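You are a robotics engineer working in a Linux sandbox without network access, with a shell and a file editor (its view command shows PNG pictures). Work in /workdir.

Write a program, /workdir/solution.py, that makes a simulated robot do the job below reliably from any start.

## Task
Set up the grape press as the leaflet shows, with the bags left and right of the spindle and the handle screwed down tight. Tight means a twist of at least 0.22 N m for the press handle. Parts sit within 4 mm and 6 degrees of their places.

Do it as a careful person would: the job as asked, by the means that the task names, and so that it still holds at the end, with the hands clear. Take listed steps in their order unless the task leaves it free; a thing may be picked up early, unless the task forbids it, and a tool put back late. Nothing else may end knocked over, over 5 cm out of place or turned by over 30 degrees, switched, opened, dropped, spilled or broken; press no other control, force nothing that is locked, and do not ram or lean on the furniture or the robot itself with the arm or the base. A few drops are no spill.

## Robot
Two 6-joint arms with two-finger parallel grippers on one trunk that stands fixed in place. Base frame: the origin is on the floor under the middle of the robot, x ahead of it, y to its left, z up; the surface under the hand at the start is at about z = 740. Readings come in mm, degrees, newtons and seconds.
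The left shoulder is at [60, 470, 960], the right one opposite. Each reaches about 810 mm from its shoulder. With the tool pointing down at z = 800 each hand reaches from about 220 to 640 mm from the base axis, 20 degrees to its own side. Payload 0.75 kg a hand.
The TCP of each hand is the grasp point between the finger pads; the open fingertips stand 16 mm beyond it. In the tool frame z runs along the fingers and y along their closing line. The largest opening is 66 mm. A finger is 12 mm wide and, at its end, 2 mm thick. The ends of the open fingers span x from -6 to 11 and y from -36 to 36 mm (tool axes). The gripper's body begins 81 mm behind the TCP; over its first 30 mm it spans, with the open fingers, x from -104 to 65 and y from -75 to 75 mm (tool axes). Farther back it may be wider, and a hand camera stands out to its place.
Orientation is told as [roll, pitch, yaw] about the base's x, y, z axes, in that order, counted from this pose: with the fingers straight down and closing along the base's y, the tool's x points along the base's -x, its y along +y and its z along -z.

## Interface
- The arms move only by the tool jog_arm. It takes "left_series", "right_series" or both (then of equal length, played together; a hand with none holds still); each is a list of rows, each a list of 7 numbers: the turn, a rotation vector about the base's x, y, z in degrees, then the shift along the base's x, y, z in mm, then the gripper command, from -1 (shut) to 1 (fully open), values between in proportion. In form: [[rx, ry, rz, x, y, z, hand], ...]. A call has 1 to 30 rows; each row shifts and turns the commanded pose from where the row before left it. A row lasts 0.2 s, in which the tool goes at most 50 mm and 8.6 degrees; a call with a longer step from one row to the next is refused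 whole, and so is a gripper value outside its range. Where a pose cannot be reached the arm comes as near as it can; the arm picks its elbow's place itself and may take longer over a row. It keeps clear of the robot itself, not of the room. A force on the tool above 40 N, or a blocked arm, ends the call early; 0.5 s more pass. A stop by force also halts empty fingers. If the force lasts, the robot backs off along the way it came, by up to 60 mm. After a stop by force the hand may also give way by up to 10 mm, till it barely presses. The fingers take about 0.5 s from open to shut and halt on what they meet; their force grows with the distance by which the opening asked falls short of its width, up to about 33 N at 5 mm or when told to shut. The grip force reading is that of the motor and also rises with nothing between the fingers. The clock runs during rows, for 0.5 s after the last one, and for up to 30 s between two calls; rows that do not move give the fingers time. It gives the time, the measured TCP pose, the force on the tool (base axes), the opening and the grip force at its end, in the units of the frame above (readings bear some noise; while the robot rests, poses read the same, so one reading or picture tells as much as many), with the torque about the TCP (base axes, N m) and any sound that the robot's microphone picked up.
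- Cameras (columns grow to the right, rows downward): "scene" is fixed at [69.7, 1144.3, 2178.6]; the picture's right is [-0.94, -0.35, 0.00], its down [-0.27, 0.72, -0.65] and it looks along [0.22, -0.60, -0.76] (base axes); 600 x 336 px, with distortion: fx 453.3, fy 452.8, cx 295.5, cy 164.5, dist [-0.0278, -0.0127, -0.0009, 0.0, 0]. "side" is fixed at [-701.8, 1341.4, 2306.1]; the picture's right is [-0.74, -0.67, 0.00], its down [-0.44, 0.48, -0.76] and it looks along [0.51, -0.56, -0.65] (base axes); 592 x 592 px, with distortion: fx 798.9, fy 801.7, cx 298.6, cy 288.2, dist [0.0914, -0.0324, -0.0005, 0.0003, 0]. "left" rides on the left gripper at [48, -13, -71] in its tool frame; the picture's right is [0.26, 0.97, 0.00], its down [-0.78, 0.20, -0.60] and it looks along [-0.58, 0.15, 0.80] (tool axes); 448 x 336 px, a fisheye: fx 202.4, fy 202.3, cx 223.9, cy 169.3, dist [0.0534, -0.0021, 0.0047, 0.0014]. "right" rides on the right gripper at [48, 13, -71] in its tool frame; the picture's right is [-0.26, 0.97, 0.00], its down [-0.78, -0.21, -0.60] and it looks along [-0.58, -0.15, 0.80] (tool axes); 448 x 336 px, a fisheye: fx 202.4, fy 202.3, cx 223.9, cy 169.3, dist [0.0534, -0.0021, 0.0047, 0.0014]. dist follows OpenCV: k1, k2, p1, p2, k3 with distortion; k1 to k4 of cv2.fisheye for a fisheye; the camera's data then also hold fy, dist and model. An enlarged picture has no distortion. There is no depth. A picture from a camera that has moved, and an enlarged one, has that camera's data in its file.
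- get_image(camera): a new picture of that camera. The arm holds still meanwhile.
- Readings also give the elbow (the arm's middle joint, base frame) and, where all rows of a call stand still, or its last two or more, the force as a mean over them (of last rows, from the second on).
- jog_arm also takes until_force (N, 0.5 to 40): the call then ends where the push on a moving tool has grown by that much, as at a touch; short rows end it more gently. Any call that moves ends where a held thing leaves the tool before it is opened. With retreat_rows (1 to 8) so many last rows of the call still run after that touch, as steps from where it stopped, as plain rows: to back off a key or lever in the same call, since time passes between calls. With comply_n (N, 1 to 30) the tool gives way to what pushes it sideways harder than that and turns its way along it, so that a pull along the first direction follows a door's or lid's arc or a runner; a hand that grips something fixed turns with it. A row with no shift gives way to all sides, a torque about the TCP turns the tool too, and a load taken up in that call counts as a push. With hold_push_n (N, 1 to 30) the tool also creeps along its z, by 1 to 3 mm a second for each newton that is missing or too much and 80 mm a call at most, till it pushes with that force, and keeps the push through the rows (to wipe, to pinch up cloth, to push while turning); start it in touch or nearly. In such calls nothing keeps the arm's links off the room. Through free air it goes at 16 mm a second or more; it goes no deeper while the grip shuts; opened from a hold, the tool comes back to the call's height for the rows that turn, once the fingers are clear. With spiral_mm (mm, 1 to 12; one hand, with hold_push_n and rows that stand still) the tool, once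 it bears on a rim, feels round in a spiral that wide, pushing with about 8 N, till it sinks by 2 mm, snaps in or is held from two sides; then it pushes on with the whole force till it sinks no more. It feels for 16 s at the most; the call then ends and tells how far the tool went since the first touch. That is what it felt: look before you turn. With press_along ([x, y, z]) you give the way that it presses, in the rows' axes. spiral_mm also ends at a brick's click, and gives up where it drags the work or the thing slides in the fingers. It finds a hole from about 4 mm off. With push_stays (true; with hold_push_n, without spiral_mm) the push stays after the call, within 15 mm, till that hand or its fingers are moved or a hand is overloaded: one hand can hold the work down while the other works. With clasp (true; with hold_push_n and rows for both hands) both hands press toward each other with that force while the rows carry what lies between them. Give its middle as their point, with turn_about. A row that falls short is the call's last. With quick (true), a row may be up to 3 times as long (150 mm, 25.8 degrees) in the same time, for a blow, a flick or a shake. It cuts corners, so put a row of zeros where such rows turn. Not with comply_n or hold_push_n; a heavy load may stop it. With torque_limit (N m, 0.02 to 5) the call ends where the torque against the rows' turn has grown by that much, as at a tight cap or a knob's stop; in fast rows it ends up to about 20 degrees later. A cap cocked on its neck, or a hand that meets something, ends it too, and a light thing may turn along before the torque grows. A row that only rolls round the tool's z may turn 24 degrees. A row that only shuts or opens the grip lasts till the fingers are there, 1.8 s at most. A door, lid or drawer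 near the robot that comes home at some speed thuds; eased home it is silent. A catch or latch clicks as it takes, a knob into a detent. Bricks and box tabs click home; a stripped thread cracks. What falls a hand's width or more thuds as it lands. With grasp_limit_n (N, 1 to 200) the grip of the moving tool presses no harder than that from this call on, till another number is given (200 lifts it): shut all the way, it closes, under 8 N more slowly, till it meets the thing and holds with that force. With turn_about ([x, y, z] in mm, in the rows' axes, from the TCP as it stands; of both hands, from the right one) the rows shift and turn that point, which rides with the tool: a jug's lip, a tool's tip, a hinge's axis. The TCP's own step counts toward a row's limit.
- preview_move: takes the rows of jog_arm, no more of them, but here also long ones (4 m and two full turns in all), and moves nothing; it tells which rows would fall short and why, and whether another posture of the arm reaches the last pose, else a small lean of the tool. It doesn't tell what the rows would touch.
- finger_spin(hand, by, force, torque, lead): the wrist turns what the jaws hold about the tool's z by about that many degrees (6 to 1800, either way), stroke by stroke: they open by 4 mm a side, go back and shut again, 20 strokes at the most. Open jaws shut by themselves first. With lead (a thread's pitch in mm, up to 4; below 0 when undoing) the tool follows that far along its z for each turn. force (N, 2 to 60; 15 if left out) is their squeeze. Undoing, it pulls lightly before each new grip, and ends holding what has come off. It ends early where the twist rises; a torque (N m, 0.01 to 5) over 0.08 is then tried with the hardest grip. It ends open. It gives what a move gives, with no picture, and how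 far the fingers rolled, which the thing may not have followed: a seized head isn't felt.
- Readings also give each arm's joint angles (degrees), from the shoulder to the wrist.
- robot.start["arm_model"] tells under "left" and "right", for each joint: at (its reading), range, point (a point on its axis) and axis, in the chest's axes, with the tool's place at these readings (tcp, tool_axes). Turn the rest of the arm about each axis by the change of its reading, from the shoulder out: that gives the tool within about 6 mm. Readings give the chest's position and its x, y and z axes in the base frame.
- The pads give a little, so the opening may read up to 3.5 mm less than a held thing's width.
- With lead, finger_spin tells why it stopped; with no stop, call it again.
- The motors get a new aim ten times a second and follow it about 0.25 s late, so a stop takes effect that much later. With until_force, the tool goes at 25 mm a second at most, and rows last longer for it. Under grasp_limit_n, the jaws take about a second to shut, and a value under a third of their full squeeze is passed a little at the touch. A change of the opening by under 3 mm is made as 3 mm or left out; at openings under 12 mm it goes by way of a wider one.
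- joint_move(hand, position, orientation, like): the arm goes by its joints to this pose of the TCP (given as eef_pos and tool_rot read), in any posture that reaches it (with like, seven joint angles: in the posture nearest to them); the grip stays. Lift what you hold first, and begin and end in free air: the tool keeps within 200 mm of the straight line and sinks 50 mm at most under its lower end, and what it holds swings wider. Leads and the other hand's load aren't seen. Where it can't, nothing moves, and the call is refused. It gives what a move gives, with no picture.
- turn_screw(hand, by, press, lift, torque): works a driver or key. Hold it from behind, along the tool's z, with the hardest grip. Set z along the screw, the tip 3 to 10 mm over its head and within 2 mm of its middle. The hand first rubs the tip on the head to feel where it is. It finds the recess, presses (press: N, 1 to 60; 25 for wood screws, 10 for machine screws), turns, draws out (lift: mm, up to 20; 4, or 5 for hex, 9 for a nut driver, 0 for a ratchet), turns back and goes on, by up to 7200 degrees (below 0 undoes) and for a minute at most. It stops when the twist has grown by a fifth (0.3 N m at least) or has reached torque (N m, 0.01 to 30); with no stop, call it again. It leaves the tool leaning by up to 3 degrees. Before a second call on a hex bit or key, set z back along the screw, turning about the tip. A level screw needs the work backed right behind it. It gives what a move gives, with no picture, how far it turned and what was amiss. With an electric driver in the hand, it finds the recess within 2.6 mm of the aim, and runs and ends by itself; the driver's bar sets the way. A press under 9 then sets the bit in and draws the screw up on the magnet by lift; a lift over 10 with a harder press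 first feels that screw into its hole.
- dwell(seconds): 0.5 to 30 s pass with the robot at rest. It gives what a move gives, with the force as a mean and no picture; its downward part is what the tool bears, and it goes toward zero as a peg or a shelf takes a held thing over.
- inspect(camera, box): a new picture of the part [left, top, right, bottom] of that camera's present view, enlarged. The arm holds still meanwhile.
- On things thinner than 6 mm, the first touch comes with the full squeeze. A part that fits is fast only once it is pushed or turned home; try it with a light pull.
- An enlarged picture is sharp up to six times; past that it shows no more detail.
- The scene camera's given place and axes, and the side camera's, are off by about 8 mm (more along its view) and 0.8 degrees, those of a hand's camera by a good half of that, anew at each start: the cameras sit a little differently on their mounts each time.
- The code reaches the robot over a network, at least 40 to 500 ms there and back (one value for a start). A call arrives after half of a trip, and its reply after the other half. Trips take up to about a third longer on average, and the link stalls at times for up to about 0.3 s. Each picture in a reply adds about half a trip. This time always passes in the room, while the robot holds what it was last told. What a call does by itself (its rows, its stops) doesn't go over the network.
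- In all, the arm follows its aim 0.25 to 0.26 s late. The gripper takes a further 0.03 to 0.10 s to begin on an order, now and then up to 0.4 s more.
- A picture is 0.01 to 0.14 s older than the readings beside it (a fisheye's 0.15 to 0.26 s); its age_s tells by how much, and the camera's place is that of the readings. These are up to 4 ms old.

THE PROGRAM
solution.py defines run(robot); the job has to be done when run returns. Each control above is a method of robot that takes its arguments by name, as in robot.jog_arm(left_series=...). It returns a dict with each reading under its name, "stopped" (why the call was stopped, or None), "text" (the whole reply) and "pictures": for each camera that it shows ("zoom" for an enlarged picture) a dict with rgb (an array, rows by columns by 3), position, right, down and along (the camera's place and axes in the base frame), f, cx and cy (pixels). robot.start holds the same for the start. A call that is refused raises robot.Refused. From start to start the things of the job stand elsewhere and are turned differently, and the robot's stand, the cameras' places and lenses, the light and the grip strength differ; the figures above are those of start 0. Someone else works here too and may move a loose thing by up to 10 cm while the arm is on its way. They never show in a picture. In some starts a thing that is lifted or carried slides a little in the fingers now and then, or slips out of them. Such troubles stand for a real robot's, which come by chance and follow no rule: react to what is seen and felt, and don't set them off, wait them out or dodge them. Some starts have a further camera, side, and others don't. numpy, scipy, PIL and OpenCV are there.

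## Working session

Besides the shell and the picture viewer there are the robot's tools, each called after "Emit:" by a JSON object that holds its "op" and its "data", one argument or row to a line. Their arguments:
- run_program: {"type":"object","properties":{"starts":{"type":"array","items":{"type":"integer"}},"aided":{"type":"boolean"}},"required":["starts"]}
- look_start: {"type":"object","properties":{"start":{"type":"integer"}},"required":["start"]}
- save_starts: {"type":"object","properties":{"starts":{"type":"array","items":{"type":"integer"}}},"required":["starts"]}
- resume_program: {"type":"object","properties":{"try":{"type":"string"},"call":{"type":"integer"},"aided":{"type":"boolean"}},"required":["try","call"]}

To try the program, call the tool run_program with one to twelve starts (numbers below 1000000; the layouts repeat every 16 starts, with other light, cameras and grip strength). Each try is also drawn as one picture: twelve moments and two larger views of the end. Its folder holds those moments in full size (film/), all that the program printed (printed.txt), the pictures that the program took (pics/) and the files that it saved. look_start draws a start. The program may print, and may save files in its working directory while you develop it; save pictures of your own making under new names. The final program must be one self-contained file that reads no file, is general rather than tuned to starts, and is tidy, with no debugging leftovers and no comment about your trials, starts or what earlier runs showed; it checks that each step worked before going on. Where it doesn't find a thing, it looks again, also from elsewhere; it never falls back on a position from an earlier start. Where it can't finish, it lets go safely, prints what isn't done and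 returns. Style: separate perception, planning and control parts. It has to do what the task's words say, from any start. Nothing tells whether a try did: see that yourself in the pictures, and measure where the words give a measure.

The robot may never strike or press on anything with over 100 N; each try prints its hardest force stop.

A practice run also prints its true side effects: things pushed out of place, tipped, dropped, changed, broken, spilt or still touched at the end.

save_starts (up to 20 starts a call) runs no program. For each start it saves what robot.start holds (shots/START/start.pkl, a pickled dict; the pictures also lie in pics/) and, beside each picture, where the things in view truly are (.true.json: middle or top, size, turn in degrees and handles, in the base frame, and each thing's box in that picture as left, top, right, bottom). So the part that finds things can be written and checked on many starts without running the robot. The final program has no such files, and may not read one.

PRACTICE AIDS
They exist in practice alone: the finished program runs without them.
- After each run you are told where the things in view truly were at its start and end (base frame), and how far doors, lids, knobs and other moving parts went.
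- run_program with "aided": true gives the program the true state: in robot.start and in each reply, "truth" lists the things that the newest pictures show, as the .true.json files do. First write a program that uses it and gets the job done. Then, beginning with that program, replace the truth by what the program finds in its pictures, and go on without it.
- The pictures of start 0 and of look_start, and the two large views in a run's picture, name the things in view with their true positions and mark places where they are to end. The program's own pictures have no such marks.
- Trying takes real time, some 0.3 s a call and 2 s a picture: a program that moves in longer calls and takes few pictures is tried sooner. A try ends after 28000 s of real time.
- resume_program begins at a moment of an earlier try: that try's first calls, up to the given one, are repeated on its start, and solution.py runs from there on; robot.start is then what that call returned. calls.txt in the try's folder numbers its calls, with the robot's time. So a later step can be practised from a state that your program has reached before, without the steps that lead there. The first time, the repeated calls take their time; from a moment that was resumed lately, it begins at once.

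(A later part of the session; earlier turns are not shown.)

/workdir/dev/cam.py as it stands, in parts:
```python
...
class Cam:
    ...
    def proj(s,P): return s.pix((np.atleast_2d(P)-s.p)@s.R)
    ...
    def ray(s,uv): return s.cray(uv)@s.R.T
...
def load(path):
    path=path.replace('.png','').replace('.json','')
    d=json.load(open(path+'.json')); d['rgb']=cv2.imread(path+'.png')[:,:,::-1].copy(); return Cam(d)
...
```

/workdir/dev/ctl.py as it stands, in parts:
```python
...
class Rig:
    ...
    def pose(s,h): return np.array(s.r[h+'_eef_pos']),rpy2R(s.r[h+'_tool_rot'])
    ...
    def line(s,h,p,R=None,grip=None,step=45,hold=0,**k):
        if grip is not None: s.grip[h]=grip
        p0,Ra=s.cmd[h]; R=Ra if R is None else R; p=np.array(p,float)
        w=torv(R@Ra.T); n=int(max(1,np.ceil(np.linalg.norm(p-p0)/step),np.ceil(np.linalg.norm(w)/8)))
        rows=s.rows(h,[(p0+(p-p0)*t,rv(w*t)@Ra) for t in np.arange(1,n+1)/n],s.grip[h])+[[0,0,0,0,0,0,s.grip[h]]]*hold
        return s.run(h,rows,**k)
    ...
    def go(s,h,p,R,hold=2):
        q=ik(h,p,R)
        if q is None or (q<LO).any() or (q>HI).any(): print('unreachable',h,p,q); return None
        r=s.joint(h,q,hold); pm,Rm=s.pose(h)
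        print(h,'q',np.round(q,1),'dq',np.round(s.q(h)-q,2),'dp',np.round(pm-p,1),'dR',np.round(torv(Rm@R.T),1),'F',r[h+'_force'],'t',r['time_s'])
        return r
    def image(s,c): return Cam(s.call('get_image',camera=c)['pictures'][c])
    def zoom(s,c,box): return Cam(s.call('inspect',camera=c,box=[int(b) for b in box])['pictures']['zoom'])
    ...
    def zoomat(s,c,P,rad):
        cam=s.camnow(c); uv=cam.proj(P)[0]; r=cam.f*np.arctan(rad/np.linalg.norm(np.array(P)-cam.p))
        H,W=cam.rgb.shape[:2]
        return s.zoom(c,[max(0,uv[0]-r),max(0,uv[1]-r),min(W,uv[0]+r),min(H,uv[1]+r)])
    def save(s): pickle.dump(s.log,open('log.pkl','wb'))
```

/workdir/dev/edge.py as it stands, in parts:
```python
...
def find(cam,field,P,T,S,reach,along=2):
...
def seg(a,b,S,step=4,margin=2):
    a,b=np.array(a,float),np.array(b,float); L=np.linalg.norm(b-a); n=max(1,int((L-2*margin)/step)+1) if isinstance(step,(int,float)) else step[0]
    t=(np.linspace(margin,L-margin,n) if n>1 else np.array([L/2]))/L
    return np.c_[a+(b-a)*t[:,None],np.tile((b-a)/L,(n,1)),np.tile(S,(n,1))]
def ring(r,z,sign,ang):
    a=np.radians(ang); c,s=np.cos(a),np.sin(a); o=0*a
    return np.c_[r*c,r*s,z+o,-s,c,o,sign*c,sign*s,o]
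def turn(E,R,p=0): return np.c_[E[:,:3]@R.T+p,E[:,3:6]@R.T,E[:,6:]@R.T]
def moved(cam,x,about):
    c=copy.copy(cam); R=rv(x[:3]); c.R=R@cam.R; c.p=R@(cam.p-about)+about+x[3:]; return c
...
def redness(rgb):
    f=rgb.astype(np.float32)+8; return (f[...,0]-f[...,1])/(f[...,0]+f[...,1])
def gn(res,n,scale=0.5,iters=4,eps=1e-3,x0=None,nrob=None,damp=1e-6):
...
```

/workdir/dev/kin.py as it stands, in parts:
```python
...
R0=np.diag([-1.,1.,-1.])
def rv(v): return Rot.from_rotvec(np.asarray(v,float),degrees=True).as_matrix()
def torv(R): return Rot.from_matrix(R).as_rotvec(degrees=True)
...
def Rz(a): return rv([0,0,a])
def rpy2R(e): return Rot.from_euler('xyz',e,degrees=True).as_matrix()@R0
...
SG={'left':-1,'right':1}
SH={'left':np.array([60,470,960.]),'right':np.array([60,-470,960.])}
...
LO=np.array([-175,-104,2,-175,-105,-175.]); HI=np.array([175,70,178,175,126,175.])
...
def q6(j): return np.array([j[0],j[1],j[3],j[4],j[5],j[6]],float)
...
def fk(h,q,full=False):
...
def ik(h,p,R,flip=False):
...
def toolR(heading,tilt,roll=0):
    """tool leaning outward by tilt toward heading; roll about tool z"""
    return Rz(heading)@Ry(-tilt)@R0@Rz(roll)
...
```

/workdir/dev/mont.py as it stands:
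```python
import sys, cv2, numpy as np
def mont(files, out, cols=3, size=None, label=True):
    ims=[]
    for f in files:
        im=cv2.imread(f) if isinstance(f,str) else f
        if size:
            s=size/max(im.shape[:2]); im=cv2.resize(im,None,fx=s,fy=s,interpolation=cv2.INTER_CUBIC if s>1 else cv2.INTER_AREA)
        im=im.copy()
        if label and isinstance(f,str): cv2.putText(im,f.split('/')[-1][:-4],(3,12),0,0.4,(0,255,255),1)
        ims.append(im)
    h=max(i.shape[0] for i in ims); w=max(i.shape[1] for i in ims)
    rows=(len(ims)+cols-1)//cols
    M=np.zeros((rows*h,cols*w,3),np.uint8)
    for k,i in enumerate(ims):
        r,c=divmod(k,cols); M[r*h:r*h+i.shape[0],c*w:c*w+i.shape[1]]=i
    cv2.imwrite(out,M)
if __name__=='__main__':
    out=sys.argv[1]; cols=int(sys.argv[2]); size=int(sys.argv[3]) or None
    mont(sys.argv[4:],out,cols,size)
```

View /workdir/view/a.png

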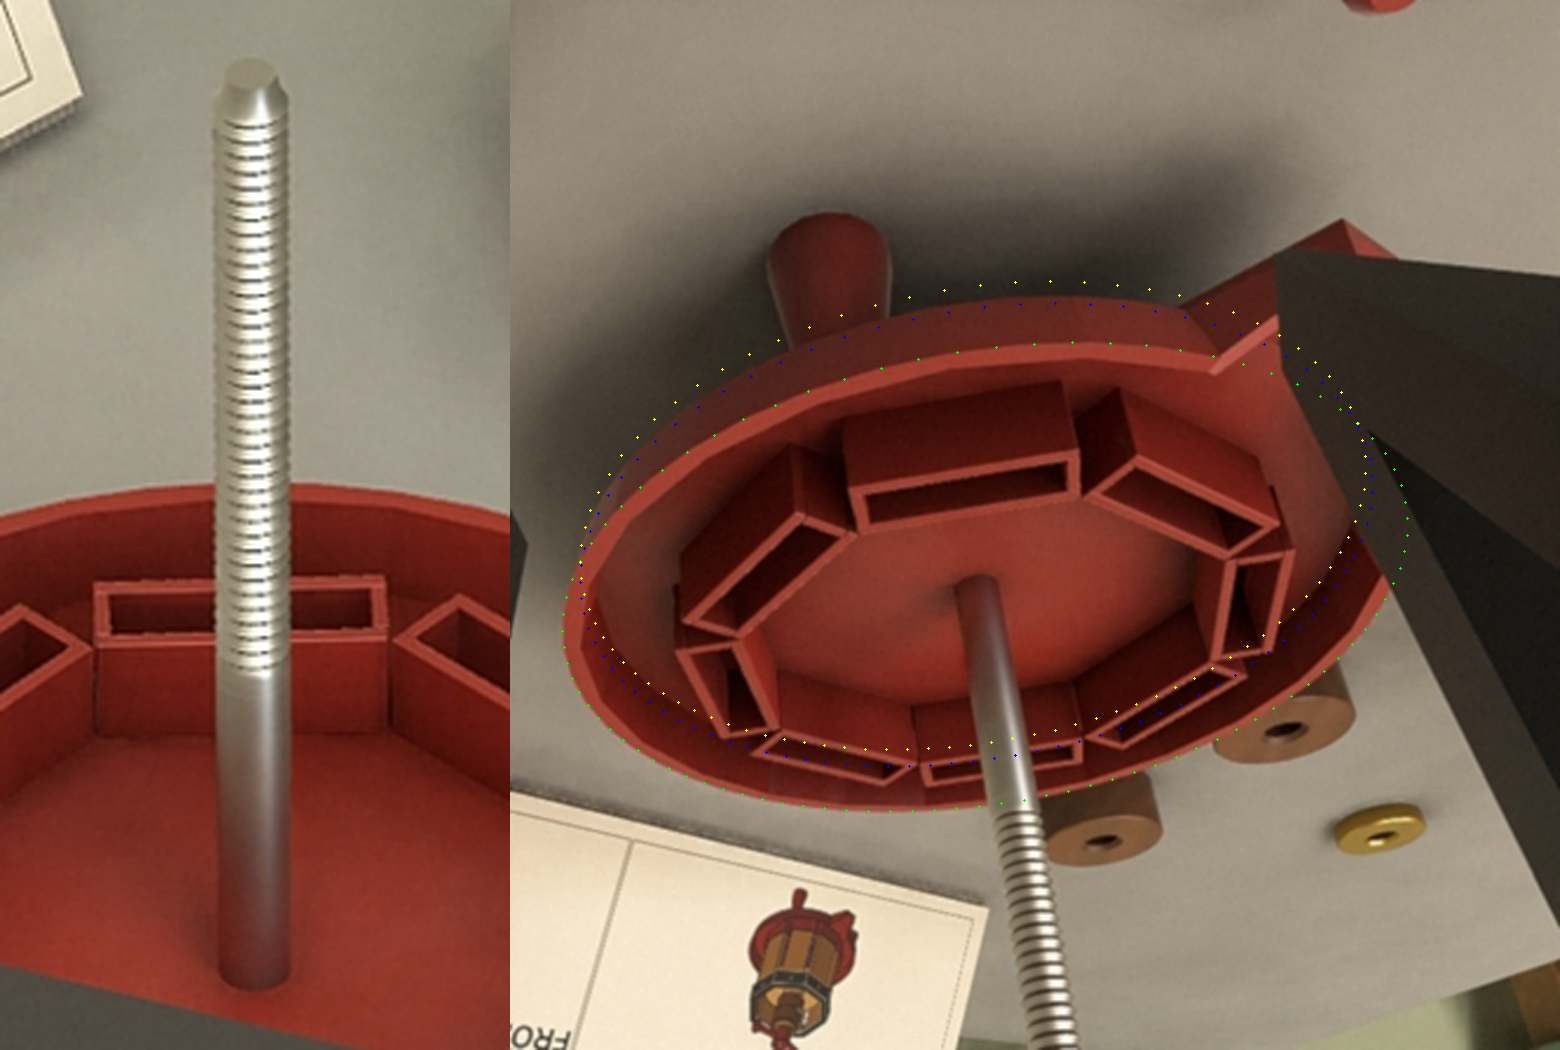

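```bash
cd /workdir
cat >> dev/ctl.py <<'EOF'
import cv2
def find_base(c):
    im=c.rgb.astype(np.float32)+6
    m=((im[...,0]>1.9*im[...,1])&(im[...,0]>1.7*im[...,2])&(im[...,2]>0.62*im[...,1])).astype(np.float32)
    X,Y=np.mgrid[250:800:4,-400:400:4]; P=np.c_[X.ravel(),Y.ravel(),np.full(X.size,790)]
    u=c.proj(P).reshape(*X.shape,2).astype(np.float32)
    g=cv2.remap(m,u[...,0],u[...,1],1)
    k=np.hypot(*np.mgrid[-32:33,-32:33])*4; K=(k<104)*1.0-((k>=112)&(k<128))*0.5
    s=cv2.filter2D(g,-1,K,borderType=cv2.BORDER_CONSTANT); i=np.unravel_index(s.argmax(),s.shape)
    return np.array([X[i],Y[i],790.]),s.max()/(k<104).sum()
BODY=np.array([[x,y,z] for x in (-104,65) for y in (-75,75) for z in (-81,-125)]+[[0,36,16],[0,-36,16]],float)
EOF
cat > solution.py <<'EOF'
import sys, os
sys.path.insert(0, '/workdir/dev')
from ctl import *
def run(robot):
    g = Rig(robot)
    rng = np.random.default_rng(int(abs(robot.start['left_eef_pos'][0]) * 10))
    import io, contextlib
    try:
      with contextlib.redirect_stdout(io.StringIO()):
        home = {h: (np.array([300, -SG[h] * 440, 1060.]), toolR(SG[h] * 10, 0)) for h in SG}
        for h in SG:
            g.line(h, g.cmd[h][0] * [1, 1, 0] + [0, 0, max(1060, g.cmd[h][0][2])]); g.go(h, *home[h])
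        B, s = max((find_base(g.image(c)) for c in ('scene', 'side')), key=lambda t: t[1])
        for c in ('scene', 'side'): g.zoomat(c, B + [0, 0, 40], 150)
        for h in SG:
            g.image(h)
            hd = np.degrees(np.arctan2(*(B - SH[h])[1::-1]))
            poses = []
            while len(poses) < 14:
                R = toolR(hd + rng.uniform(-80, 80), rng.uniform(0, 55), 0)
                R = R @ Rz(rng.uniform(-130, 130))
                d = R @ np.array([-np.sin(0.3), 0, np.cos(0.3)])
                p = B - d * rng.uniform(260, 380) - R @ np.array([48, 0, -71])
                q = ik(h, p, R)
                if q is None or (q < LO + 8).any() or (q > HI - 8).any() or q[2] < 25 or q[4] < 15 or d[2] > -0.6: continue
                pts = BODY @ R.T + p
                if pts[:, 2].min() < 985 or pts[:, 0].max() > B[0] + 120: continue
                poses.append((p, R, q))
            cur = g.q(h)
            while poses:
                i = int(np.argmin([np.abs(t[2] - cur).max() for t in poses])); p, R, q = poses.pop(i)
                low = min((BODY @ b.T + a)[:, 2].min() for a, b in (fk(h, cur + (q - cur) * t) for t in np.linspace(0, 1, 20)))
                if low < 972: continue
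                cur = q
                g.go(h, p, R, hold=3)
                b, s = find_base(g.image(h))
                g.zoomat(h, b, 135)
            g.line(h, g.cmd[h][0] + [-20, 0, 30])
            g.go(h, *home[h])
      print(B)
    finally:
        g.save()
EOF
```

```text
(no output)
```

Emit:
{"op": "run_program", "data": {
  "starts": [1,7,12,15],
  "aided": true
}}

```text
start 1: the program ran to its end; ended at 121 s after 102 calls; force stops 0; side effects: none; picture: runs/004_start1/film.png
truly, at the start (base frame, mm): oak stave middle [392.0, 286.0, 803.0], turned -92.0 degrees; oak stave middle [390.0, 242.0, 803.0], turned -92.0 degrees; oak stave middle [389.0, 198.0, 803.0], turned -92.0 degrees; oak stave middle [387.0, 154.0, 803.0], turned -92.0 degrees; oak stave middle [471.0, 283.0, 803.0], turned -92.0 degrees; oak stave middle [470.0, 239.0, 803.0], turned -92.0 degrees; oak stave middle [469.0, 195.0, 803.0], turned -92.0 degrees; oak stave middle [467.0, 151.0, 803.0], turned -92.0 degrees; iron hoop middle [725.0, -402.0, 751.0], turned 172.0 degrees; grape bag middle [354.0, -190.0, 775.0], turned -178.0 degrees; grape bag middle [598.0, -249.0, 775.0], turned 102.0 degrees; pressing board middle [514.0, -387.0, 755.0], turned 119.0 degrees; spacer block middle [637.0, 177.0, 752.0], turned 138.0 degrees; spacer block middle [600.0, 324.0, 752.0], turned -142.0 degrees; thrust washer middle [403.0, 398.0, 744.0], turned 90.0 degrees; press handle middle [368.0, 7.0, 753.0], turned -105.0 degrees
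truly, at the end (base frame, mm): oak stave middle [392.0, 286.0, 803.0], turned -92.0 degrees; oak stave middle [390.0, 242.0, 803.0], turned -92.0 degrees; oak stave middle [389.0, 198.0, 803.0], turned -92.0 degrees; oak stave middle [387.0, 154.0, 803.0], turned -92.0 degrees; oak stave middle [471.0, 283.0, 803.0], turned -92.0 degrees; oak stave middle [470.0, 239.0, 803.0], turned -92.0 degrees; oak stave middle [469.0, 195.0, 803.0], turned -92.0 degrees; oak stave middle [467.0, 151.0, 803.0], turned -92.0 degrees; iron hoop middle [725.0, -402.0, 751.0], turned 172.0 degrees; grape bag middle [354.0, -190.0, 775.0], turned -178.0 degrees; grape bag middle [598.0, -249.0, 775.0], turned 102.0 degrees; pressing board middle [514.0, -387.0, 755.0], turned 119.0 degrees; spacer block middle [637.0, 177.0, 752.0], turned 138.0 degrees; spacer block middle [600.0, 324.0, 752.0], turned -142.0 degrees; thrust washer middle [403.0, 398.0, 744.0], turned 90.0 degrees; press handle middle [368.0, 7.0, 753.0], turned -105.0 degrees
[566. -44. 790.]

start 7: the program ran to its end; ended at 186 s after 103 calls; force stops 0; side effects: none; picture: runs/004_start7/film.png
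truly, at the start (base frame, mm): oak stave middle [421.0, 269.0, 803.0], turned -88.0 degrees; oak stave middle [423.0, 225.0, 803.0], turned -88.0 degrees; oak stave middle [424.0, 181.0, 803.0], turned -88.0 degrees; oak stave middle [425.0, 137.0, 803.0], turned -88.0 degrees; oak stave middle [501.0, 272.0, 803.0], turned -88.0 degrees; oak stave middle [503.0, 228.0, 803.0], turned -88.0 degrees; oak stave middle [504.0, 184.0, 803.0], turned -88.0 degrees; oak stave middle [505.0, 140.0, 803.0], turned -88.0 degrees; iron hoop middle [682.0, -533.0, 751.0], turned 8.0 degrees; grape bag middle [494.0, -293.0, 775.0], turned -168.0 degrees; grape bag middle [654.0, -280.0, 775.0], turned -63.0 degrees; pressing board middle [464.0, -514.0, 755.0], turned -111.0 degrees; spacer block middle [599.0, 67.0, 752.0], turned 81.0 degrees; spacer block middle [625.0, 176.0, 752.0], turned 4.0 degrees; thrust washer middle [371.0, 65.0, 744.0], turned 22.0 degrees; press handle middle [384.0, -218.0, 753.0], turned -79.0 degrees
truly, at the end (base frame, mm): oak stave middle [421.0, 269.0, 803.0], turned -88.0 degrees; oak stave middle [423.0, 225.0, 803.0], turned -88.0 degrees; oak stave middle [424.0, 181.0, 803.0], turned -88.0 degrees; oak stave middle [425.0, 137.0, 803.0], turned -88.0 degrees; oak stave middle [501.0, 272.0, 803.0], turned -88.0 degrees; oak stave middle [503.0, 228.0, 803.0], turned -88.0 degrees; oak stave middle [504.0, 184.0, 803.0], turned -88.0 degrees; oak stave middle [505.0, 140.0, 803.0], turned -88.0 degrees; iron hoop middle [682.0, -533.0, 751.0], turned 8.0 degrees; grape bag middle [494.0, -293.0, 775.0], turned -168.0 degrees; grape bag middle [654.0, -280.0, 775.0], turned -63.0 degrees; pressing board middle [464.0, -514.0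, 755.0], turned -111.0 degrees; spacer block middle [599.0, 67.0, 752.0], turned 81.0 degrees; spacer block middle [625.0, 176.0, 752.0], turned 4.0 degrees; thrust washer middle [371.0, 65.0, 744.0], turned 22.0 degrees; press handle middle [384.0, -218.0, 753.0], turned -79.0 degrees
[ 582. -108.  790.]

start 12: the program ran to its end; ended at 149 s after 103 calls; force stops 0; side effects: none; picture: runs/004_start12/film.png
truly, at the start (base frame, mm): oak stave middle [353.0, 163.0, 803.0], turned -93.0 degrees; oak stave middle [350.0, 119.0, 803.0], turned -93.0 degrees; oak stave middle [348.0, 75.0, 803.0], turned -93.0 degrees; oak stave middle [345.0, 31.0, 803.0], turned -93.0 degrees; oak stave middle [432.0, 159.0, 803.0], turned -93.0 degrees; oak stave middle [430.0, 115.0, 803.0], turned -93.0 degrees; oak stave middle [428.0, 71.0, 803.0], turned -93.0 degrees; oak stave middle [425.0, 27.0, 803.0], turned -93.0 degrees; iron hoop middle [574.0, -584.0, 751.0], turned -22.0 degrees; grape bag middle [443.0, -300.0, 775.0], turned -85.0 degrees; grape bag middle [528.0, -400.0, 775.0], turned 79.0 degrees; pressing board middle [370.0, -534.0, 755.0], turned -161.0 degrees; spacer block middle [642.0, 243.0, 752.0], turned 17.0 degrees; spacer block middle [560.0, 205.0, 752.0], turned 50.0 degrees; thrust washer middle [592.0, 92.0, 744.0], turned -56.0 degrees; press handle middle [320.0, -175.0, 753.0], turned 83.0 degrees
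truly, at the end (base frame, mm): oak stave middle [353.0, 163.0, 803.0], turned -93.0 degrees; oak stave middle [350.0, 119.0, 803.0], turned -93.0 degrees; oak stave middle [348.0, 75.0, 803.0], turned -93.0 degrees; oak stave middle [345.0, 31.0, 803.0], turned -93.0 degrees; oak stave middle [432.0, 159.0, 803.0], turned -93.0 degrees; oak stave middle [430.0, 115.0, 803.0], turned -93.0 degrees; oak stave middle [428.0, 71.0, 803.0], turned -93.0 degrees; oak stave middle [425.0, 27.0, 803.0], turned -93.0 degrees; iron hoop middle [574.0, -584.0, 751.0], turned -22.0 degrees; grape bag middle [443.0, -300.0, 775.0], turned -85.0 degrees; grape bag middle [528.0, -400.0, 775.0], turned 79.0 degrees; pressing board middle [370.0, -534.0, 755.0], turned -161.0 degrees; spacer block middle [642.0, 243.0, 752.0], turned 17.0 degrees; spacer block middle [560.0, 205.0, 752.0], turned 50.0 degrees; thrust washer middle [592.0, 92.0, 744.0], turned -56.0 degrees; press handle middle [320.0, -175.0, 753.0], turned 83.0 degrees
[ 510. -152.  790.]

start 15: the program ran to its end; ended at 129 s after 102 calls; force stops 0; side effects: none; picture: runs/004_start15/film.png
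truly, at the start (base frame, mm): oak stave middle [488.0, 219.0, 803.0], turned -86.0 degrees; oak stave middle [491.0, 175.0, 803.0], turned -86.0 degrees; oak stave middle [494.0, 131.0, 803.0], turned -86.0 degrees; oak stave middle [497.0, 87.0, 803.0], turned -86.0 degrees; oak stave middle [568.0, 224.0, 803.0], turned -86.0 degrees; oak stave middle [571.0, 180.0, 803.0], turned -86.0 degrees; oak stave middle [574.0, 136.0, 803.0], turned -86.0 degrees; oak stave middle [577.0, 92.0, 803.0], turned -86.0 degrees; iron hoop middle [726.0, -470.0, 751.0], turned 20.0 degrees; grape bag middle [442.0, -331.0, 775.0], turned -130.0 degrees; grape bag middle [658.0, -293.0, 775.0], turned -139.0 degrees; pressing board middle [468.0, -482.0, 755.0], turned -132.0 degrees; spacer block middle [444.0, 318.0, 752.0], turned 116.0 degrees; spacer block middle [675.0, 371.0, 752.0], turned -12.0 degrees; thrust washer middle [744.0, 246.0, 744.0], turned 151.0 degrees; press handle middle [332.0, -139.0, 753.0], turned -123.0 degrees
truly, at the end (base frame, mm): oak stave middle [488.0, 219.0, 803.0], turned -86.0 degrees; oak stave middle [491.0, 175.0, 803.0], turned -86.0 degrees; oak stave middle [494.0, 131.0, 803.0], turned -86.0 degrees; oak stave middle [497.0, 87.0, 803.0], turned -86.0 degrees; oak stave middle [568.0, 224.0, 803.0], turned -86.0 degrees; oak stave middle [571.0, 180.0, 803.0], turned -86.0 degrees; oak stave middle [574.0, 136.0, 803.0], turned -86.0 degrees; oak stave middle [577.0, 92.0, 803.0], turned -86.0 degrees; iron hoop middle [726.0, -470.0, 751.0], turned 20.0 degrees; grape bag middle [442.0, -331.0, 775.0], turned -130.0 degrees; grape bag middle [658.0, -293.0, 775.0], turned -139.0 degrees; pressing board middle [468.0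, -482.0, 755.0], turned -132.0 degrees; spacer block middle [444.0, 318.0, 752.0], turned 116.0 degrees; spacer block middle [675.0, 371.0, 752.0], turned -12.0 degrees; thrust washer middle [744.0, 246.0, 744.0], turned 151.0 degrees; press handle middle [332.0, -139.0, 753.0], turned -123.0 degrees
[ 558. -104.  790.]
```

```bash
ls /workdir/runs
```

```text
002_start0
003_start0
004_start1
004_start12
004_start15
004_start7
```

```bash
cd /workdir/dev; cat > basefit.py <<'EOF'
from edge import *
from ctl import find_base
G=dict(ap=66.,iw=21.07,it=5.18,ow=23.86,ot=8.32,R=103.75,zr=-3.85,zb=-22.,Rb=100.)
def sockets(G):
    E=[]
    for k in range(8):
        e=[]
        for w,t,sg in ((G['iw'],G['it'],1),(G['ow'],G['ot'],-1)):
            a=G['ap']
            e+=[seg([a+t,-w,0],[a+t,w,0],[sg,0,0],(7,),3),seg([a-t,-w,0],[a-t,w,0],[-sg,0,0],(7,),3)]
            e+=[seg([a-t,w,0],[a+t,w,0],[0,sg,0],(2,),3.5),seg([a-t,-w,0],[a+t,-w,0],[0,-sg,0],(2,),3.5)]
        E.append(turn(np.vstack(e),Rz(45*k)))
    return np.vstack(E)
SOCK=sockets(G)
def rim(cam,ang=np.arange(-155,156,4.)):
    top=ring(G['R'],G['zr'],-1,ang); v=cam.p-top[:,:3]
    wall=(v*-top[:,6:]).sum(1)*(G['zr']-G['zb'])-v[:,2]*(G['R']-G['Rb'])
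    return top[wall<0],ring(G['Rb'],G['zb'],-1,ang)[wall>0]
def linfit(c,E,u,n,w,scale,prior):
    P=E[:,:3]
    x,r=gn(lambda x:np.r_[((moved(c,x,0).proj(P)-u)*n).sum(1)*w,x*prior],6,scale,3,nrob=len(P))
    return moved(c,x,0),r[:len(P)]
def prep(c):
    c.red=cv2.GaussianBlur(redness(c.rgb),(0,0),0.7); c.lum=np.log(c.rgb[...,0].astype(np.float32)+10)
def fitbase(c,B,yaw=None):
    c=copy.copy(c); c.p0,c.R0=c.p.copy(),c.R.copy(); prep(c)
    y0=yaw or 0
    c.p=Rz(-y0)@(c.p-B); c.R=Rz(-y0)@c.R
    b=cv2.GaussianBlur(c.red,(0,0),2); gx,gy=cv2.Sobel(b,-1,1,0),cv2.Sobel(b,-1,0,1)
    e=np.vstack(rim(c)); u=c.proj(e[:,:3]); nn=c.proj(e[:,:3]+e[:,6:])-u; nn/=np.linalg.norm(nn,axis=1)[:,None]
    sh=np.mgrid[-50:51:2,-50:51:2].reshape(2,-1).T; g=(u[None]+sh[:,None]).astype(np.float32)
    sc=(cv2.remap(gx,g[...,0],g[...,1],1)*nn[:,0]+cv2.remap(gy,g[...,0],g[...,1],1)*nn[:,1]).sum(1)
    d=sh[sc.argmax()]; u0=c.proj(np.zeros(3)); a,b=c.ray(u0+d)[0],c.ray(u0)[0]
    c.R=rv(np.degrees(np.cross(a,b)))@c.R
    for reach in (14,8,5):
        e=np.vstack(rim(c)); u,n,s=find(c,c.red,e[:,:3],e[:,3:6],e[:,6:],reach)
        c,_=linfit(c,e,u,n,s>0.1,reach/3,np.array([1,1,5,.3,.3,.3]))
    # spout
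    ang=np.arange(-60,61,2.); e=ring(116,-20,1,ang+180); u=c.proj(e[:,:3]).astype(np.float32)
    red=cv2.remap(c.red,u[None,:,0],u[None,:,1],1)[0]>0.25
    sp=np.convolve(red,np.ones(7),'same'); ys=ang[sp==sp.max()].mean() if sp.max()>=4 else 0
    best=[]
    for y in np.arange(-22,23,2.)+ys:
        cc=moved(c,np.array([0,0,-y,0,0,0]),0)
        best.append((np.minimum(find(cc,c.lum,SOCK[:,:3],SOCK[:,3:6],SOCK[:,6:],4)[2],0.5).mean(),y))
    c=moved(c,np.array([0,0,-max(best)[1],0,0,0]),0)
    for reach in (8,6,4,3,2,2):
        u,n,s=find(c,c.lum,SOCK[:,:3],SOCK[:,3:6],SOCK[:,6:],reach); e=rim(c)[0]; u2,n2,s2=find(c,c.red,e[:,:3],e[:,3:6],e[:,6:],reach)
        w=np.r_[s>0.08,s2>0.1]
        c,r=linfit(c,np.vstack([SOCK,e]),np.vstack([u,u2]),np.vstack([n,n2]),w,reach/4,np.full(6,0.02))
    c.inl=int((w&(abs(r)<0.5)).sum()); c.med=np.median(abs(r[w])) if w.any() else 9
    return c
if __name__=='__main__':
    import sys,pickle
    for run in sys.argv[1:]:
        L=pickle.load(open(f'/workdir/runs/{run}/log.pkl','rb')); out=[]; wide={}
        for k,e in enumerate(L):
            if e['name']=='get_image': wide[e['args']['camera']]=Cam(e['reply']['pictures'][e['args']['camera']])
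            if e['name']=='inspect':
                h=e['args']['camera']
                if h not in wide: continue
                c=Cam(e['reply']['pictures']['zoom']); B,_=find_base(wide[h]); B[2]=796
                c=fitbase(c,B); R=c.R0@c.R.T
                print(run,e['n'],h,c.inl,round(c.med,2),np.round(torv(R),2),np.round(c.p0-R@c.p,1))
                prev=[x for x in L[:k] if x['name']=='jog_arm' and h+'_series' in x['args']]
                out.append(dict(h=h,inl=c.inl,p=c.p,R=c.R,p0=c.p0,R0=c.R0,state=e['state'],cmd=e['cmd'],n=e['n']))
        pickle.dump(out,open(f'/workdir/runs/{run}/fits.pkl','wb'))
EOF
time python3 basefit.py 004_start1 004_start7 004_start12 004_start15 003_start0 > /tmp/o.txt; head -32 /tmp/o.txt | cut -d' ' -f2-; awk '$4<150' /tmp/o.txt
```

```text
7 scene 304 0.09 [-0.11 -0.92 44.88] [567.5 -33.8 806.1]
8 side 20 0.44 [-0.67 -7.04 18.81] [465.3 -67.8 710.7]
12 left 115 0.5 [ 1.25 -5.63 -0.16] [564.7 -38.7 785.5]
15 left 339 0.09 [ 3.33 -3.31  0.35] [573.1 -41.4 790.6]
18 left 342 0.1 [ 3.15 -3.33  0.24] [572.1 -43.9 792.7]
21 left 342 0.11 [ 3.38 -3.    0.19] [570.3 -43.2 789.4]
24 left 321 0.11 [ 4.22 -1.3   0.29] [562.2 -42.9 773.8]
27 left 344 0.1 [ 3.44 -2.08 -0.39] [564.4 -46.8 784.8]
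30 left 343 0.11 [ 1.79 -2.79 -1.27] [568.  -57.7 798.5]
34 left 342 0.12 [ 2.25 -4.38 -0.12] [577.  -47.2 803.1]
37 left 75 0.57 [-1.89 -9.36 50.01] [564.3 -29.3 784.8]
40 left 82 0.58 [ 0.71 -9.05  3.04] [567.1 -33.4 787.6]
43 left 321 0.11 [ 2.9  -3.97  0.04] [574.4 -44.4 790.3]
46 left 339 0.12 [ 1.64 -4.68 -0.88] [576.6 -52.4 805. ]
49 left 341 0.12 [ 2.25 -3.95  0.85] [579.  -45.7 791.6]
52 left 338 0.1 [ 2.03 -3.62 -0.67] [572.9 -50.3 791.5]
59 right 341 0.11 [ 0.09 -0.44 -1.35] [563.5 -49.7 804.1]
62 right 331 0.12 [ 0.03 -0.35 -1.46] [563.8 -49.7 804.6]
65 right 345 0.1 [ 0.18 -0.47 -1.42] [563.3 -48.4 804.8]
68 right 321 0.14 [ 1.600e-01 -1.000e-02 -4.623e+01] [562.4 -48.8 803.5]
71 right 309 0.14 [ -0.13   0.18 -46.25] [562.1 -49.6 802.7]
74 right 315 0.13 [  0.15   0.07 -46.26] [561.6 -48.2 804.2]
77 right 311 0.13 [  0.23   0.07 -46.18] [562.6 -50.  804.1]
80 right 320 0.12 [ 0.24 -0.09 -1.2 ] [562.7 -50.3 804.2]
83 right 336 0.13 [ 0.3  -0.75 -1.32] [564.  -50.  805.6]
87 right 349 0.11 [-0.27  0.27 -1.37] [558.  -55.5 801.4]
90 right 343 0.11 [-0.33  0.71 -1.03] [555.6 -53.2 799.4]
93 right 345 0.09 [-0.18  0.58 -1.13] [556.  -53.4 800.3]
96 right 349 0.08 [ 0.02  0.31 -1.31] [556.2 -52.8 801.3]
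99 right 331 0.09 [-0.1   0.25 -1.49] [556.1 -52.7 801.4]
7 scene 172 0.19 [-0.19  0.14  0.47] [540.2 -98.4 809.9]
8 side 321 0.13 [ 0.04 -0.69 -0.1 ] [564.  -82.5 822.9]
004_start1 8 side 20 0.44 [-0.67 -7.04 18.81] [465.3 -67.8 710.7]
004_start1 12 left 115 0.5 [ 1.25 -5.63 -0.16] [564.7 -38.7 785.5]
004_start1 37 left 75 0.57 [-1.89 -9.36 50.01] [564.3 -29.3 784.8]
004_start1 40 left 82 0.58 [ 0.71 -9.05  3.04] [567.1 -33.4 787.6]
004_start15 27 left 78 0.53 [ 5.06 -6.26 48.07] [ 556.5 -113.9  795.1]
004_start15 87 right 45 0.64 [-0.98  4.64 11.13] [585.3 -88.4 808.5]
003_start0 24 left 49 0.81 [ 0.35 -6.05 -7.8 ] [487.2  69.7 787.4]
003_start0 27 left 35 0.7 [  2.17  -4.27 -13.45] [477.4  55.9 793.4]
real	0m7.067s
user	0m6.856s
sys	0m0.466s
```

```bash
cd /workdir/dev; cat > kcal.py <<'EOF'
import pickle,sys
from edge import *
np.set_printoptions(linewidth=200,suppress=True,precision=2)
def grav(h,q):
    p,R,el,wr,ax=fk(h,q,True); sh=SH[h]
    M=[(0.79,sh+(el-sh)*0.72,2),(0.32,el+(wr-el)*0.35,3),(0.41,el+(wr-el)*0.83,4),(0.115,wr+R[:,2]*47,5),(0.18,wr+R[:,2]*91,6),(0.42,wr+R@[-34,0,100],6),(0.175,wr+R[:,2]*160,6)]
    return np.array([sum(m*9.81e-3*a@np.cross(c-o,[0,0,-1]) for m,c,k in M if k>j) for j,(o,a) in enumerate(ax)])
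def data(run):
    F=pickle.load(open(f'/workdir/runs/{run}/fits.pkl','rb')); D=[]
    for f in F:
        if f['h'] not in SG or f['inl']<230: continue
        h=f['h']; st=f['state']; p,R=np.array(st[h+'_eef_pos']),rpy2R(st[h+'_tool_rot'])
        q=q6(st[h+'_joint angles'])
        y=torv(f['R0']@f['R'].T)[2]; k=np.round(y/45)*45
        cq=ik(h,*f['cmd'][h])
        D.append(dict(h=h,q=q,tau=grav(h,q),p=Rz(k)@f['p'],R=Rz(k)@f['R'],mp=R.T@(f['p0']-p),mR=R.T@f['R0'],p0=f['p0'],R0=f['R0'],cq=cq,n=f['n'],F=st[h+'_force'],M=st[h+'_moment']))
    return D
def resid(d,base,scale,off,comp,mount,extra=0):
    h=d['h']; p,R=fk(h,d['q']+off+comp*d['tau']+extra)
    pc=p+R@(d['mp']+mount[3:]); Rc=R@rv(mount[:3])@d['mR']
    Rb=Rz(base[3]); Rm=Rb@d['R']
    return np.r_[torv(Rc@Rm.T)/0.15,(pc-Rc@d['R'].T@(d['p']*scale)-base[:3])/0.6]
if __name__=='__main__':
  for run in sys.argv[1:]:
    D=data(run); d=D[0]; B0=np.r_[d['p0']-d['R0']@d['R'].T@d['p'],0]
    def res(x):
        out=[]
        for d in D:
            y=x[5:23] if d['h']=='left' else x[23:41]
            out.append(resid(d,B0+x[:4],1+x[4]/100,y[:6],y[6:12],y[12:]))
        pr=np.r_[np.full(6,1/3),np.full(6,1/3),np.full(3,1/.5),np.full(3,1/4)]
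        return np.r_[np.concatenate(out),x[5:23]*pr,x[23:41]*pr]
    x,r=gn(res,41,scale=4,iters=5,nrob=6*len(D)); r=r[:6*len(D)].reshape(-1,6)*[.15,.15,.15,.6,.6,.6]
    print(run,'base',B0+x[:4],'scale%',round(x[4],2))
    for h,y in (('left',x[5:23]),('right',x[23:41])):
        m=np.array([d['h']==h for d in D])
        print(' ',h,m.sum(),'off',y[:6],'comp',y[6:12],'mount',y[12:],'rms',np.sqrt((r[m]**2).mean(0)))
EOF
time python3 kcal.py 004_start1 004_start7 004_start12 004_start15
```

```text
004_start1 base [556.9  -48.38 803.77   0.3 ] scale% 0.55
  left 11 off [-1.67 -2.13  1.82  4.39  1.5  -0.83] comp [ 0.    0.12 -0.26  0.13 -1.19 -0.24] mount [ 0.66 -0.48  0.   -0.61  2.01 -8.27] rms [0.06 0.06 0.07 0.31 0.43 0.33]
  right 14 off [-0.   -0.33  0.04  0.53  0.31 -1.58] comp [ 0.    0.01  0.   -0.12 -0.59 -0.07] mount [-0.24 -0.09 -0.06  0.89  1.65 -0.73] rms [0.06 0.06 0.06 0.26 0.51 0.55]
004_start7 base [567.98 -91.5  799.58   0.2 ] scale% 1.92
  left 14 off [ 1.01  0.42  0.39 -5.02 -1.01  0.25] comp [ 0.   -0.01 -0.13  0.11 -0.14 -0.1 ] mount [-0.01 -0.11 -0.04  4.53  1.42 -4.52] rms [0.05 0.05 0.05 0.39 0.46 0.28]
  right 13 off [-0.02  0.67  0.28  1.91 -2.   -2.87] comp [ 0.   -0.04 -0.25  0.09 -0.08 -0.96] mount [-0.54 -0.26 -0.08  2.21 -1.63  4.22] rms [0.16 0.12 0.08 0.52 0.46 0.66]
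004_start12 base [ 514.03 -150.09  797.32   -0.03] scale% 1.9
  left 14 off [ 0.89  1.07 -1.43 -2.62 -0.33 -0.23] comp [ 0.   -0.07  0.17  0.21 -0.57 -0.19] mount [-0.01 -0.44 -0.03 -0.54  2.3  -4.58] rms [0.07 0.04 0.06 0.52 0.41 0.44]
  right 14 off [ 0.51  0.93 -0.85 -2.05 -0.83 -2.07] comp [ 0.   -0.04  0.11 -0.18 -0.17  0.01] mount [ 0.5  -0.31 -0.04  1.91 -1.12 -0.75] rms [0.07 0.08 0.06 0.25 0.25 0.29]
004_start15 base [555.05 -97.86 800.57  -0.39] scale% 1.79
  left 13 off [ 1.21  0.76  1.21 -3.73  0.73 -1.27] comp [ 0.   -0.08 -0.2  -0.15 -0.56  0.14] mount [-0.32  0.26  0.04 -4.1   1.09 -6.27] rms [0.05 0.05 0.07 0.47 0.32 0.43]
  right 13 off [ 0.02 -0.07  1.36  0.31  1.58 -2.5 ] comp [ 0.   -0.02 -0.34  0.45  0.34  0.13] mount [-0.47 -0.58 -0.02 -7.57 -5.22  4.8 ] rms [0.08 0.09 0.05 0.45 0.47 0.45]
real	0m2.616s
user	0m2.761s
sys	0m0.032s
```

```bash
cd /workdir
cat > solution.py <<'EOF'
import sys, os
sys.path.insert(0, '/workdir/dev')
from ctl import *
def run(robot):
    g = Rig(robot)
    g.robot.start['pictures'] = {}
    import io, contextlib
    def look(h, P, rad, hd, dist, z, tilt=0):
        P = np.array(P, float); a = np.radians(hd)
        p = np.array([P[0] - dist * np.cos(a), P[1] - dist * np.sin(a), z])
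        if g.go(h, p, toolR(hd, tilt), hold=3) is None: return
        c = g.image(h); uv = c.proj(P)[0]; r = c.f * np.arctan(rad / np.linalg.norm(P - c.p)) + 10
        g.zoom(h, [max(0, uv[0] - r), max(0, uv[1] - r), min(448, uv[0] + r), min(336, uv[1] + r)])
    try:
        look('right', [354, -190, 775], 60, 45, 40, 900)
        look('right', [354, -190, 775], 60, 0, 60, 880)
        look('right', [354, -190, 775], 60, 90, 150, 840)
        look('right', [598, -249, 775], 60, 12, 220, 840)
        look('right', [514, -387, 755], 60, 10, 200, 820)
        look('right', [514, -387, 755], 60, 10, 0, 860)
        look('right', [725, -402, 751], 80, 5, 170, 830, 5)
        look('right', [725, -402, 751], 80, 5, 90, 880, 10)
        look('right', [514, -387, 755], 60, 10, 80, 950)
        look('right', [368, 7, 753], 75, 20, 60, 930)
        look('right', [368, 7, 753], 75, 15, 120, 850)
        look('right', [368, 7, 753], 25, 15, 30, 830)
        g.line('right', g.cmd['right'][0] + [-30, -30, 150])
        g.go('right', np.array([300, -300, 1000.]), toolR(60, 0))
        look('left', [403, 398, 744], 22, 0, 120, 800)
        look('left', [403, 398, 744], 22, 0, 10, 800)
        look('left', [600, 324, 752], 28, -15, 200, 930)
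        look('left', [600, 324, 752], 28, -50, 130, 830)
        look('left', [600, 324, 752], 28, -30, 20, 850)
        look('left', [600, 324, 752], 28, -15, 100, 950)
        look('left', [392, 286, 850], 40, -30, 70, 910)
        look('left', [392, 286, 780], 60, -80, 150, 900)
        g.go('left', np.array([330, 200, 1020.]), toolR(-60, 0))
        for grip in (1, 0, -1):
            g.line('left', g.cmd['left'][0], grip=grip, hold=4); print(grip, g.r['left_grip_width'], g.r['left_finger_force'])
            g.zoom('left', [120, 70, 330, 280])
        for roll in (0, 90):
            g.go('left', np.array([330, 60, 1000.]), toolR(-90, 0, roll))
            g.go('right', np.array([330, -190, 930.]), toolR(90, 45))
            for grip in (0, -1):
                g.line('left', g.cmd['left'][0], grip=grip, hold=4)
                c = g.image('right'); uv = c.proj(g.pose('left')[0] + [0, 0, 35])[0]; r = 55
                g.zoom('right', [max(0, uv[0] - r), max(0, uv[1] - r), min(448, uv[0] + r), min(336, uv[1] + r)])
    finally:
        g.save()
EOF
```

```text
(no output)
```

Emit:
{"op": "resume_program", "data": {
  "try": "004_start1",
  "call": 102
}}

```text
start 1: the program ran to its end; ended at 238 s after 86 calls; force stops 0; side effects: none; picture: runs/005_start1/film.png
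truly, at the start (base frame, mm): oak stave middle [392.0, 286.0, 803.0], turned -92.0 degrees; oak stave middle [390.0, 242.0, 803.0], turned -92.0 degrees; oak stave middle [389.0, 198.0, 803.0], turned -92.0 degrees; oak stave middle [387.0, 154.0, 803.0], turned -92.0 degrees; oak stave middle [471.0, 283.0, 803.0], turned -92.0 degrees; oak stave middle [470.0, 239.0, 803.0], turned -92.0 degrees; oak stave middle [469.0, 195.0, 803.0], turned -92.0 degrees; oak stave middle [467.0, 151.0, 803.0], turned -92.0 degrees; iron hoop middle [725.0, -402.0, 751.0], turned 172.0 degrees; grape bag middle [354.0, -190.0, 775.0], turned -178.0 degrees; grape bag middle [598.0, -249.0, 775.0], turned 102.0 degrees; pressing board middle [514.0, -387.0, 755.0], turned 119.0 degrees; spacer block middle [637.0, 177.0, 752.0], turned 138.0 degrees; spacer block middle [600.0, 324.0, 752.0], turned -142.0 degrees; thrust washer middle [403.0, 398.0, 744.0], turned 90.0 degrees; press handle middle [368.0, 7.0, 753.0], turned -105.0 degrees
truly, at the end (base frame, mm): oak stave middle [392.0, 286.0, 803.0], turned -92.0 degrees; oak stave middle [390.0, 242.0, 803.0], turned -92.0 degrees; oak stave middle [389.0, 198.0, 803.0], turned -92.0 degrees; oak stave middle [387.0, 154.0, 803.0], turned -92.0 degrees; oak stave middle [471.0, 283.0, 803.0], turned -92.0 degrees; oak stave middle [470.0, 239.0, 803.0], turned -92.0 degrees; oak stave middle [469.0, 195.0, 803.0], turned -92.0 degrees; oak stave middle [467.0, 151.0, 803.0], turned -92.0 degrees; iron hoop middle [725.0, -402.0, 751.0], turned 172.0 degrees; grape bag middle [354.0, -190.0, 775.0], turned -178.0 degrees; grape bag middle [598.0, -249.0, 775.0], turned 102.0 degrees; pressing board middle [514.0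, -387.0, 755.0], turned 119.0 degrees; spacer block middle [637.0, 177.0, 752.0], turned 138.0 degrees; spacer block middle [600.0, 324.0, 752.0], turned -142.0 degrees; thrust washer middle [403.0, 398.0, 744.0], turned 90.0 degrees; press handle middle [368.0, 7.0, 753.0], turned -105.0 degrees
.6, -2.4] t 163.0
right q [66.7 33.3 82.1 -0.  64.7 51.7] dq [ 0.3   1.12  0.34 -1.    0.34  0.3 ] dp [ -1.4  -5.  -11.2] dR [-2.  -0.1  0.4] F [5.1, 12.5, -3.8] t 165.8
right q [59.3 47.  60.7  0.  72.3 44.3] dq [ 0.34 -0.64  1.74 -0.9  -0.51  0.54] dp [-3.  -5.1 -3.1] dR [-1.  -0.5  0.1] F [-6.7, -11.9, 0.9] t 168.6
right q [ 35.3 -10.9 113.7   0.   77.3 -24.7] dq [-0.21 -0.05  0.01  0.4   0.24 -0.41] dp [-0.9  0.1  0.4] dR [0.3 0.3 0.1] F [6.5, 5.2, 1.9] t 174.9
left q [ 17.9   3.5 145.    0.   31.4  17.9] dq [-0.09 -1.15  0.16 -0.    0.69 -0.09] dp [-0.2  0.7  4.1] dR [-0.1 -0.3  0.1] F [1.8, -0.1, 4.1] t 179.3
left q [ 12.2  17.4 122.3  -0.   40.3  12.2] dq [-0.   -0.61  0.93  0.1  -0.12 -0.  ] dp [-5.1  1.   0.3] dR [-0.   0.2  0.2] F [-7.1, 2.1, 1.4] t 182.1
left q [ 15.2   5.1 109.2  -0.   65.6   0.2] dq [-0.    0.77  0.96 -0.2  -0.33  0.4 ] dp [-4.5  1.6 -9.5] dR [0.6 1.3 0.4] F [-0.2, 0.0, -6.2] t 185.1
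left q [  5.8  30.6  91.2   0.   58.2 -44.2] dq [-0.01 -0.29  1.15  0.4   0.04 -0.11] dp [-6.5 -0.5 -2.3] dR [-0.4  0.9  0.2] F [-10.4, 0.2, 1.8] t 189.1
left q [ 14.6  44.2  61.9  -0.   73.8 -15.4] dq [-0.18 -0.55  1.76  0.3  -0.81 -0.38] dp [-4.7  2.2 -4.1] dR [-0.2  0.5  0. ] F [-13.5, 3.6, 0.0] t 192.3
left q [15.2 21.8 81.  -0.  77.2  0.2] dq [ 0.04  1.16  0.31 -0.2  -0.47 -0.06] dp [ -0.1   0.6 -11.3] dR [ 0.5  1.  -0. ] F [10.0, -3.4, -1.4] t 195.1
left q [ 28.8  -1.7 122.1   0.   59.6  -1.2] dq [-0.07  0.35  0.03 -0.1   0.32  0.53] dp [-1.6  1.3 -2.4] dR [0.4 0.6 0.6] F [8.1, -3.9, -1.0] t 198.9
left q [  6.8  -0.9 123.3  -0.   57.5 -73.2] dq [-0.16 -0.44  0.05  0.4   0.59 -0.06] dp [-1.8 -0.5  2.5] dR [-0.4  0.1  0.4] F [-2.4, -0.6, 0.7] t 204.3
left q [ 45.    4.7  91.9  -0.   83.4 -15. ] dq [-0.2  -0.38  0.99  0.2  -0.21 -0.2 ] dp [-2.2  3.  -2.8] dR [0.1 0.4 0. ] F [-4.8, 4.6, -2.1] t 208.8
1 66.0 0.1
0 33.0 0.2
-1 0.0 15.8
left q [ 56.6  27.4  62.5  -0.   90.1 -33.4] dq [-0.13 -0.4   1.24  0.2  -0.34  0.17] dp [-1.4  2.9 -2.8] dR [0.2 0.4 0.4] F [-8.0, 11.5, -4.7] t 217.0
right q [  27.2    1.8  126.7   60.8   46.1 -105.1] dq [-0.2  -0.68  0.27  0.44  0.79 -0.53] dp [-2.5 -0.2  4. ] dR [0.7 0.  0.3] F [0.5, -0.2, 3.4] t 222.4
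left q [  56.6   27.4   62.5    0.    90.1 -123.4] dq [-0.33  0.6  -0.36  0.6   1.26 -0.03] dp [-0.8  2.4 -3.3] dR [0.9 1.3 0.3] F [-3.9, 4.6, -1.0] t 232.1
right q [  27.2    1.8  126.7   60.8   46.1 -105.1] dq [-0.3  -0.58  0.57  0.54  0.69 -0.53] dp [-3.  -1.2  2.1] dR [0.6 0.2 0.2] F [-0.1, 0.5, 2.3] t 233.5
```

```bash
cd /workdir; P=runs/005_start1/pics; ls $P/*zoom.png | wc -l; ls $P | head -3; python3 dev/mont.py view/a.png 4 0 $(ls $P/*zoom.png | tail -27 | head -12);  python3 dev/mont.py view/b.png 4 0 $(ls $P/*zoom.png | tail -15)
```

```text
27
122_right.json
122_right.png
123_zoom.json
```

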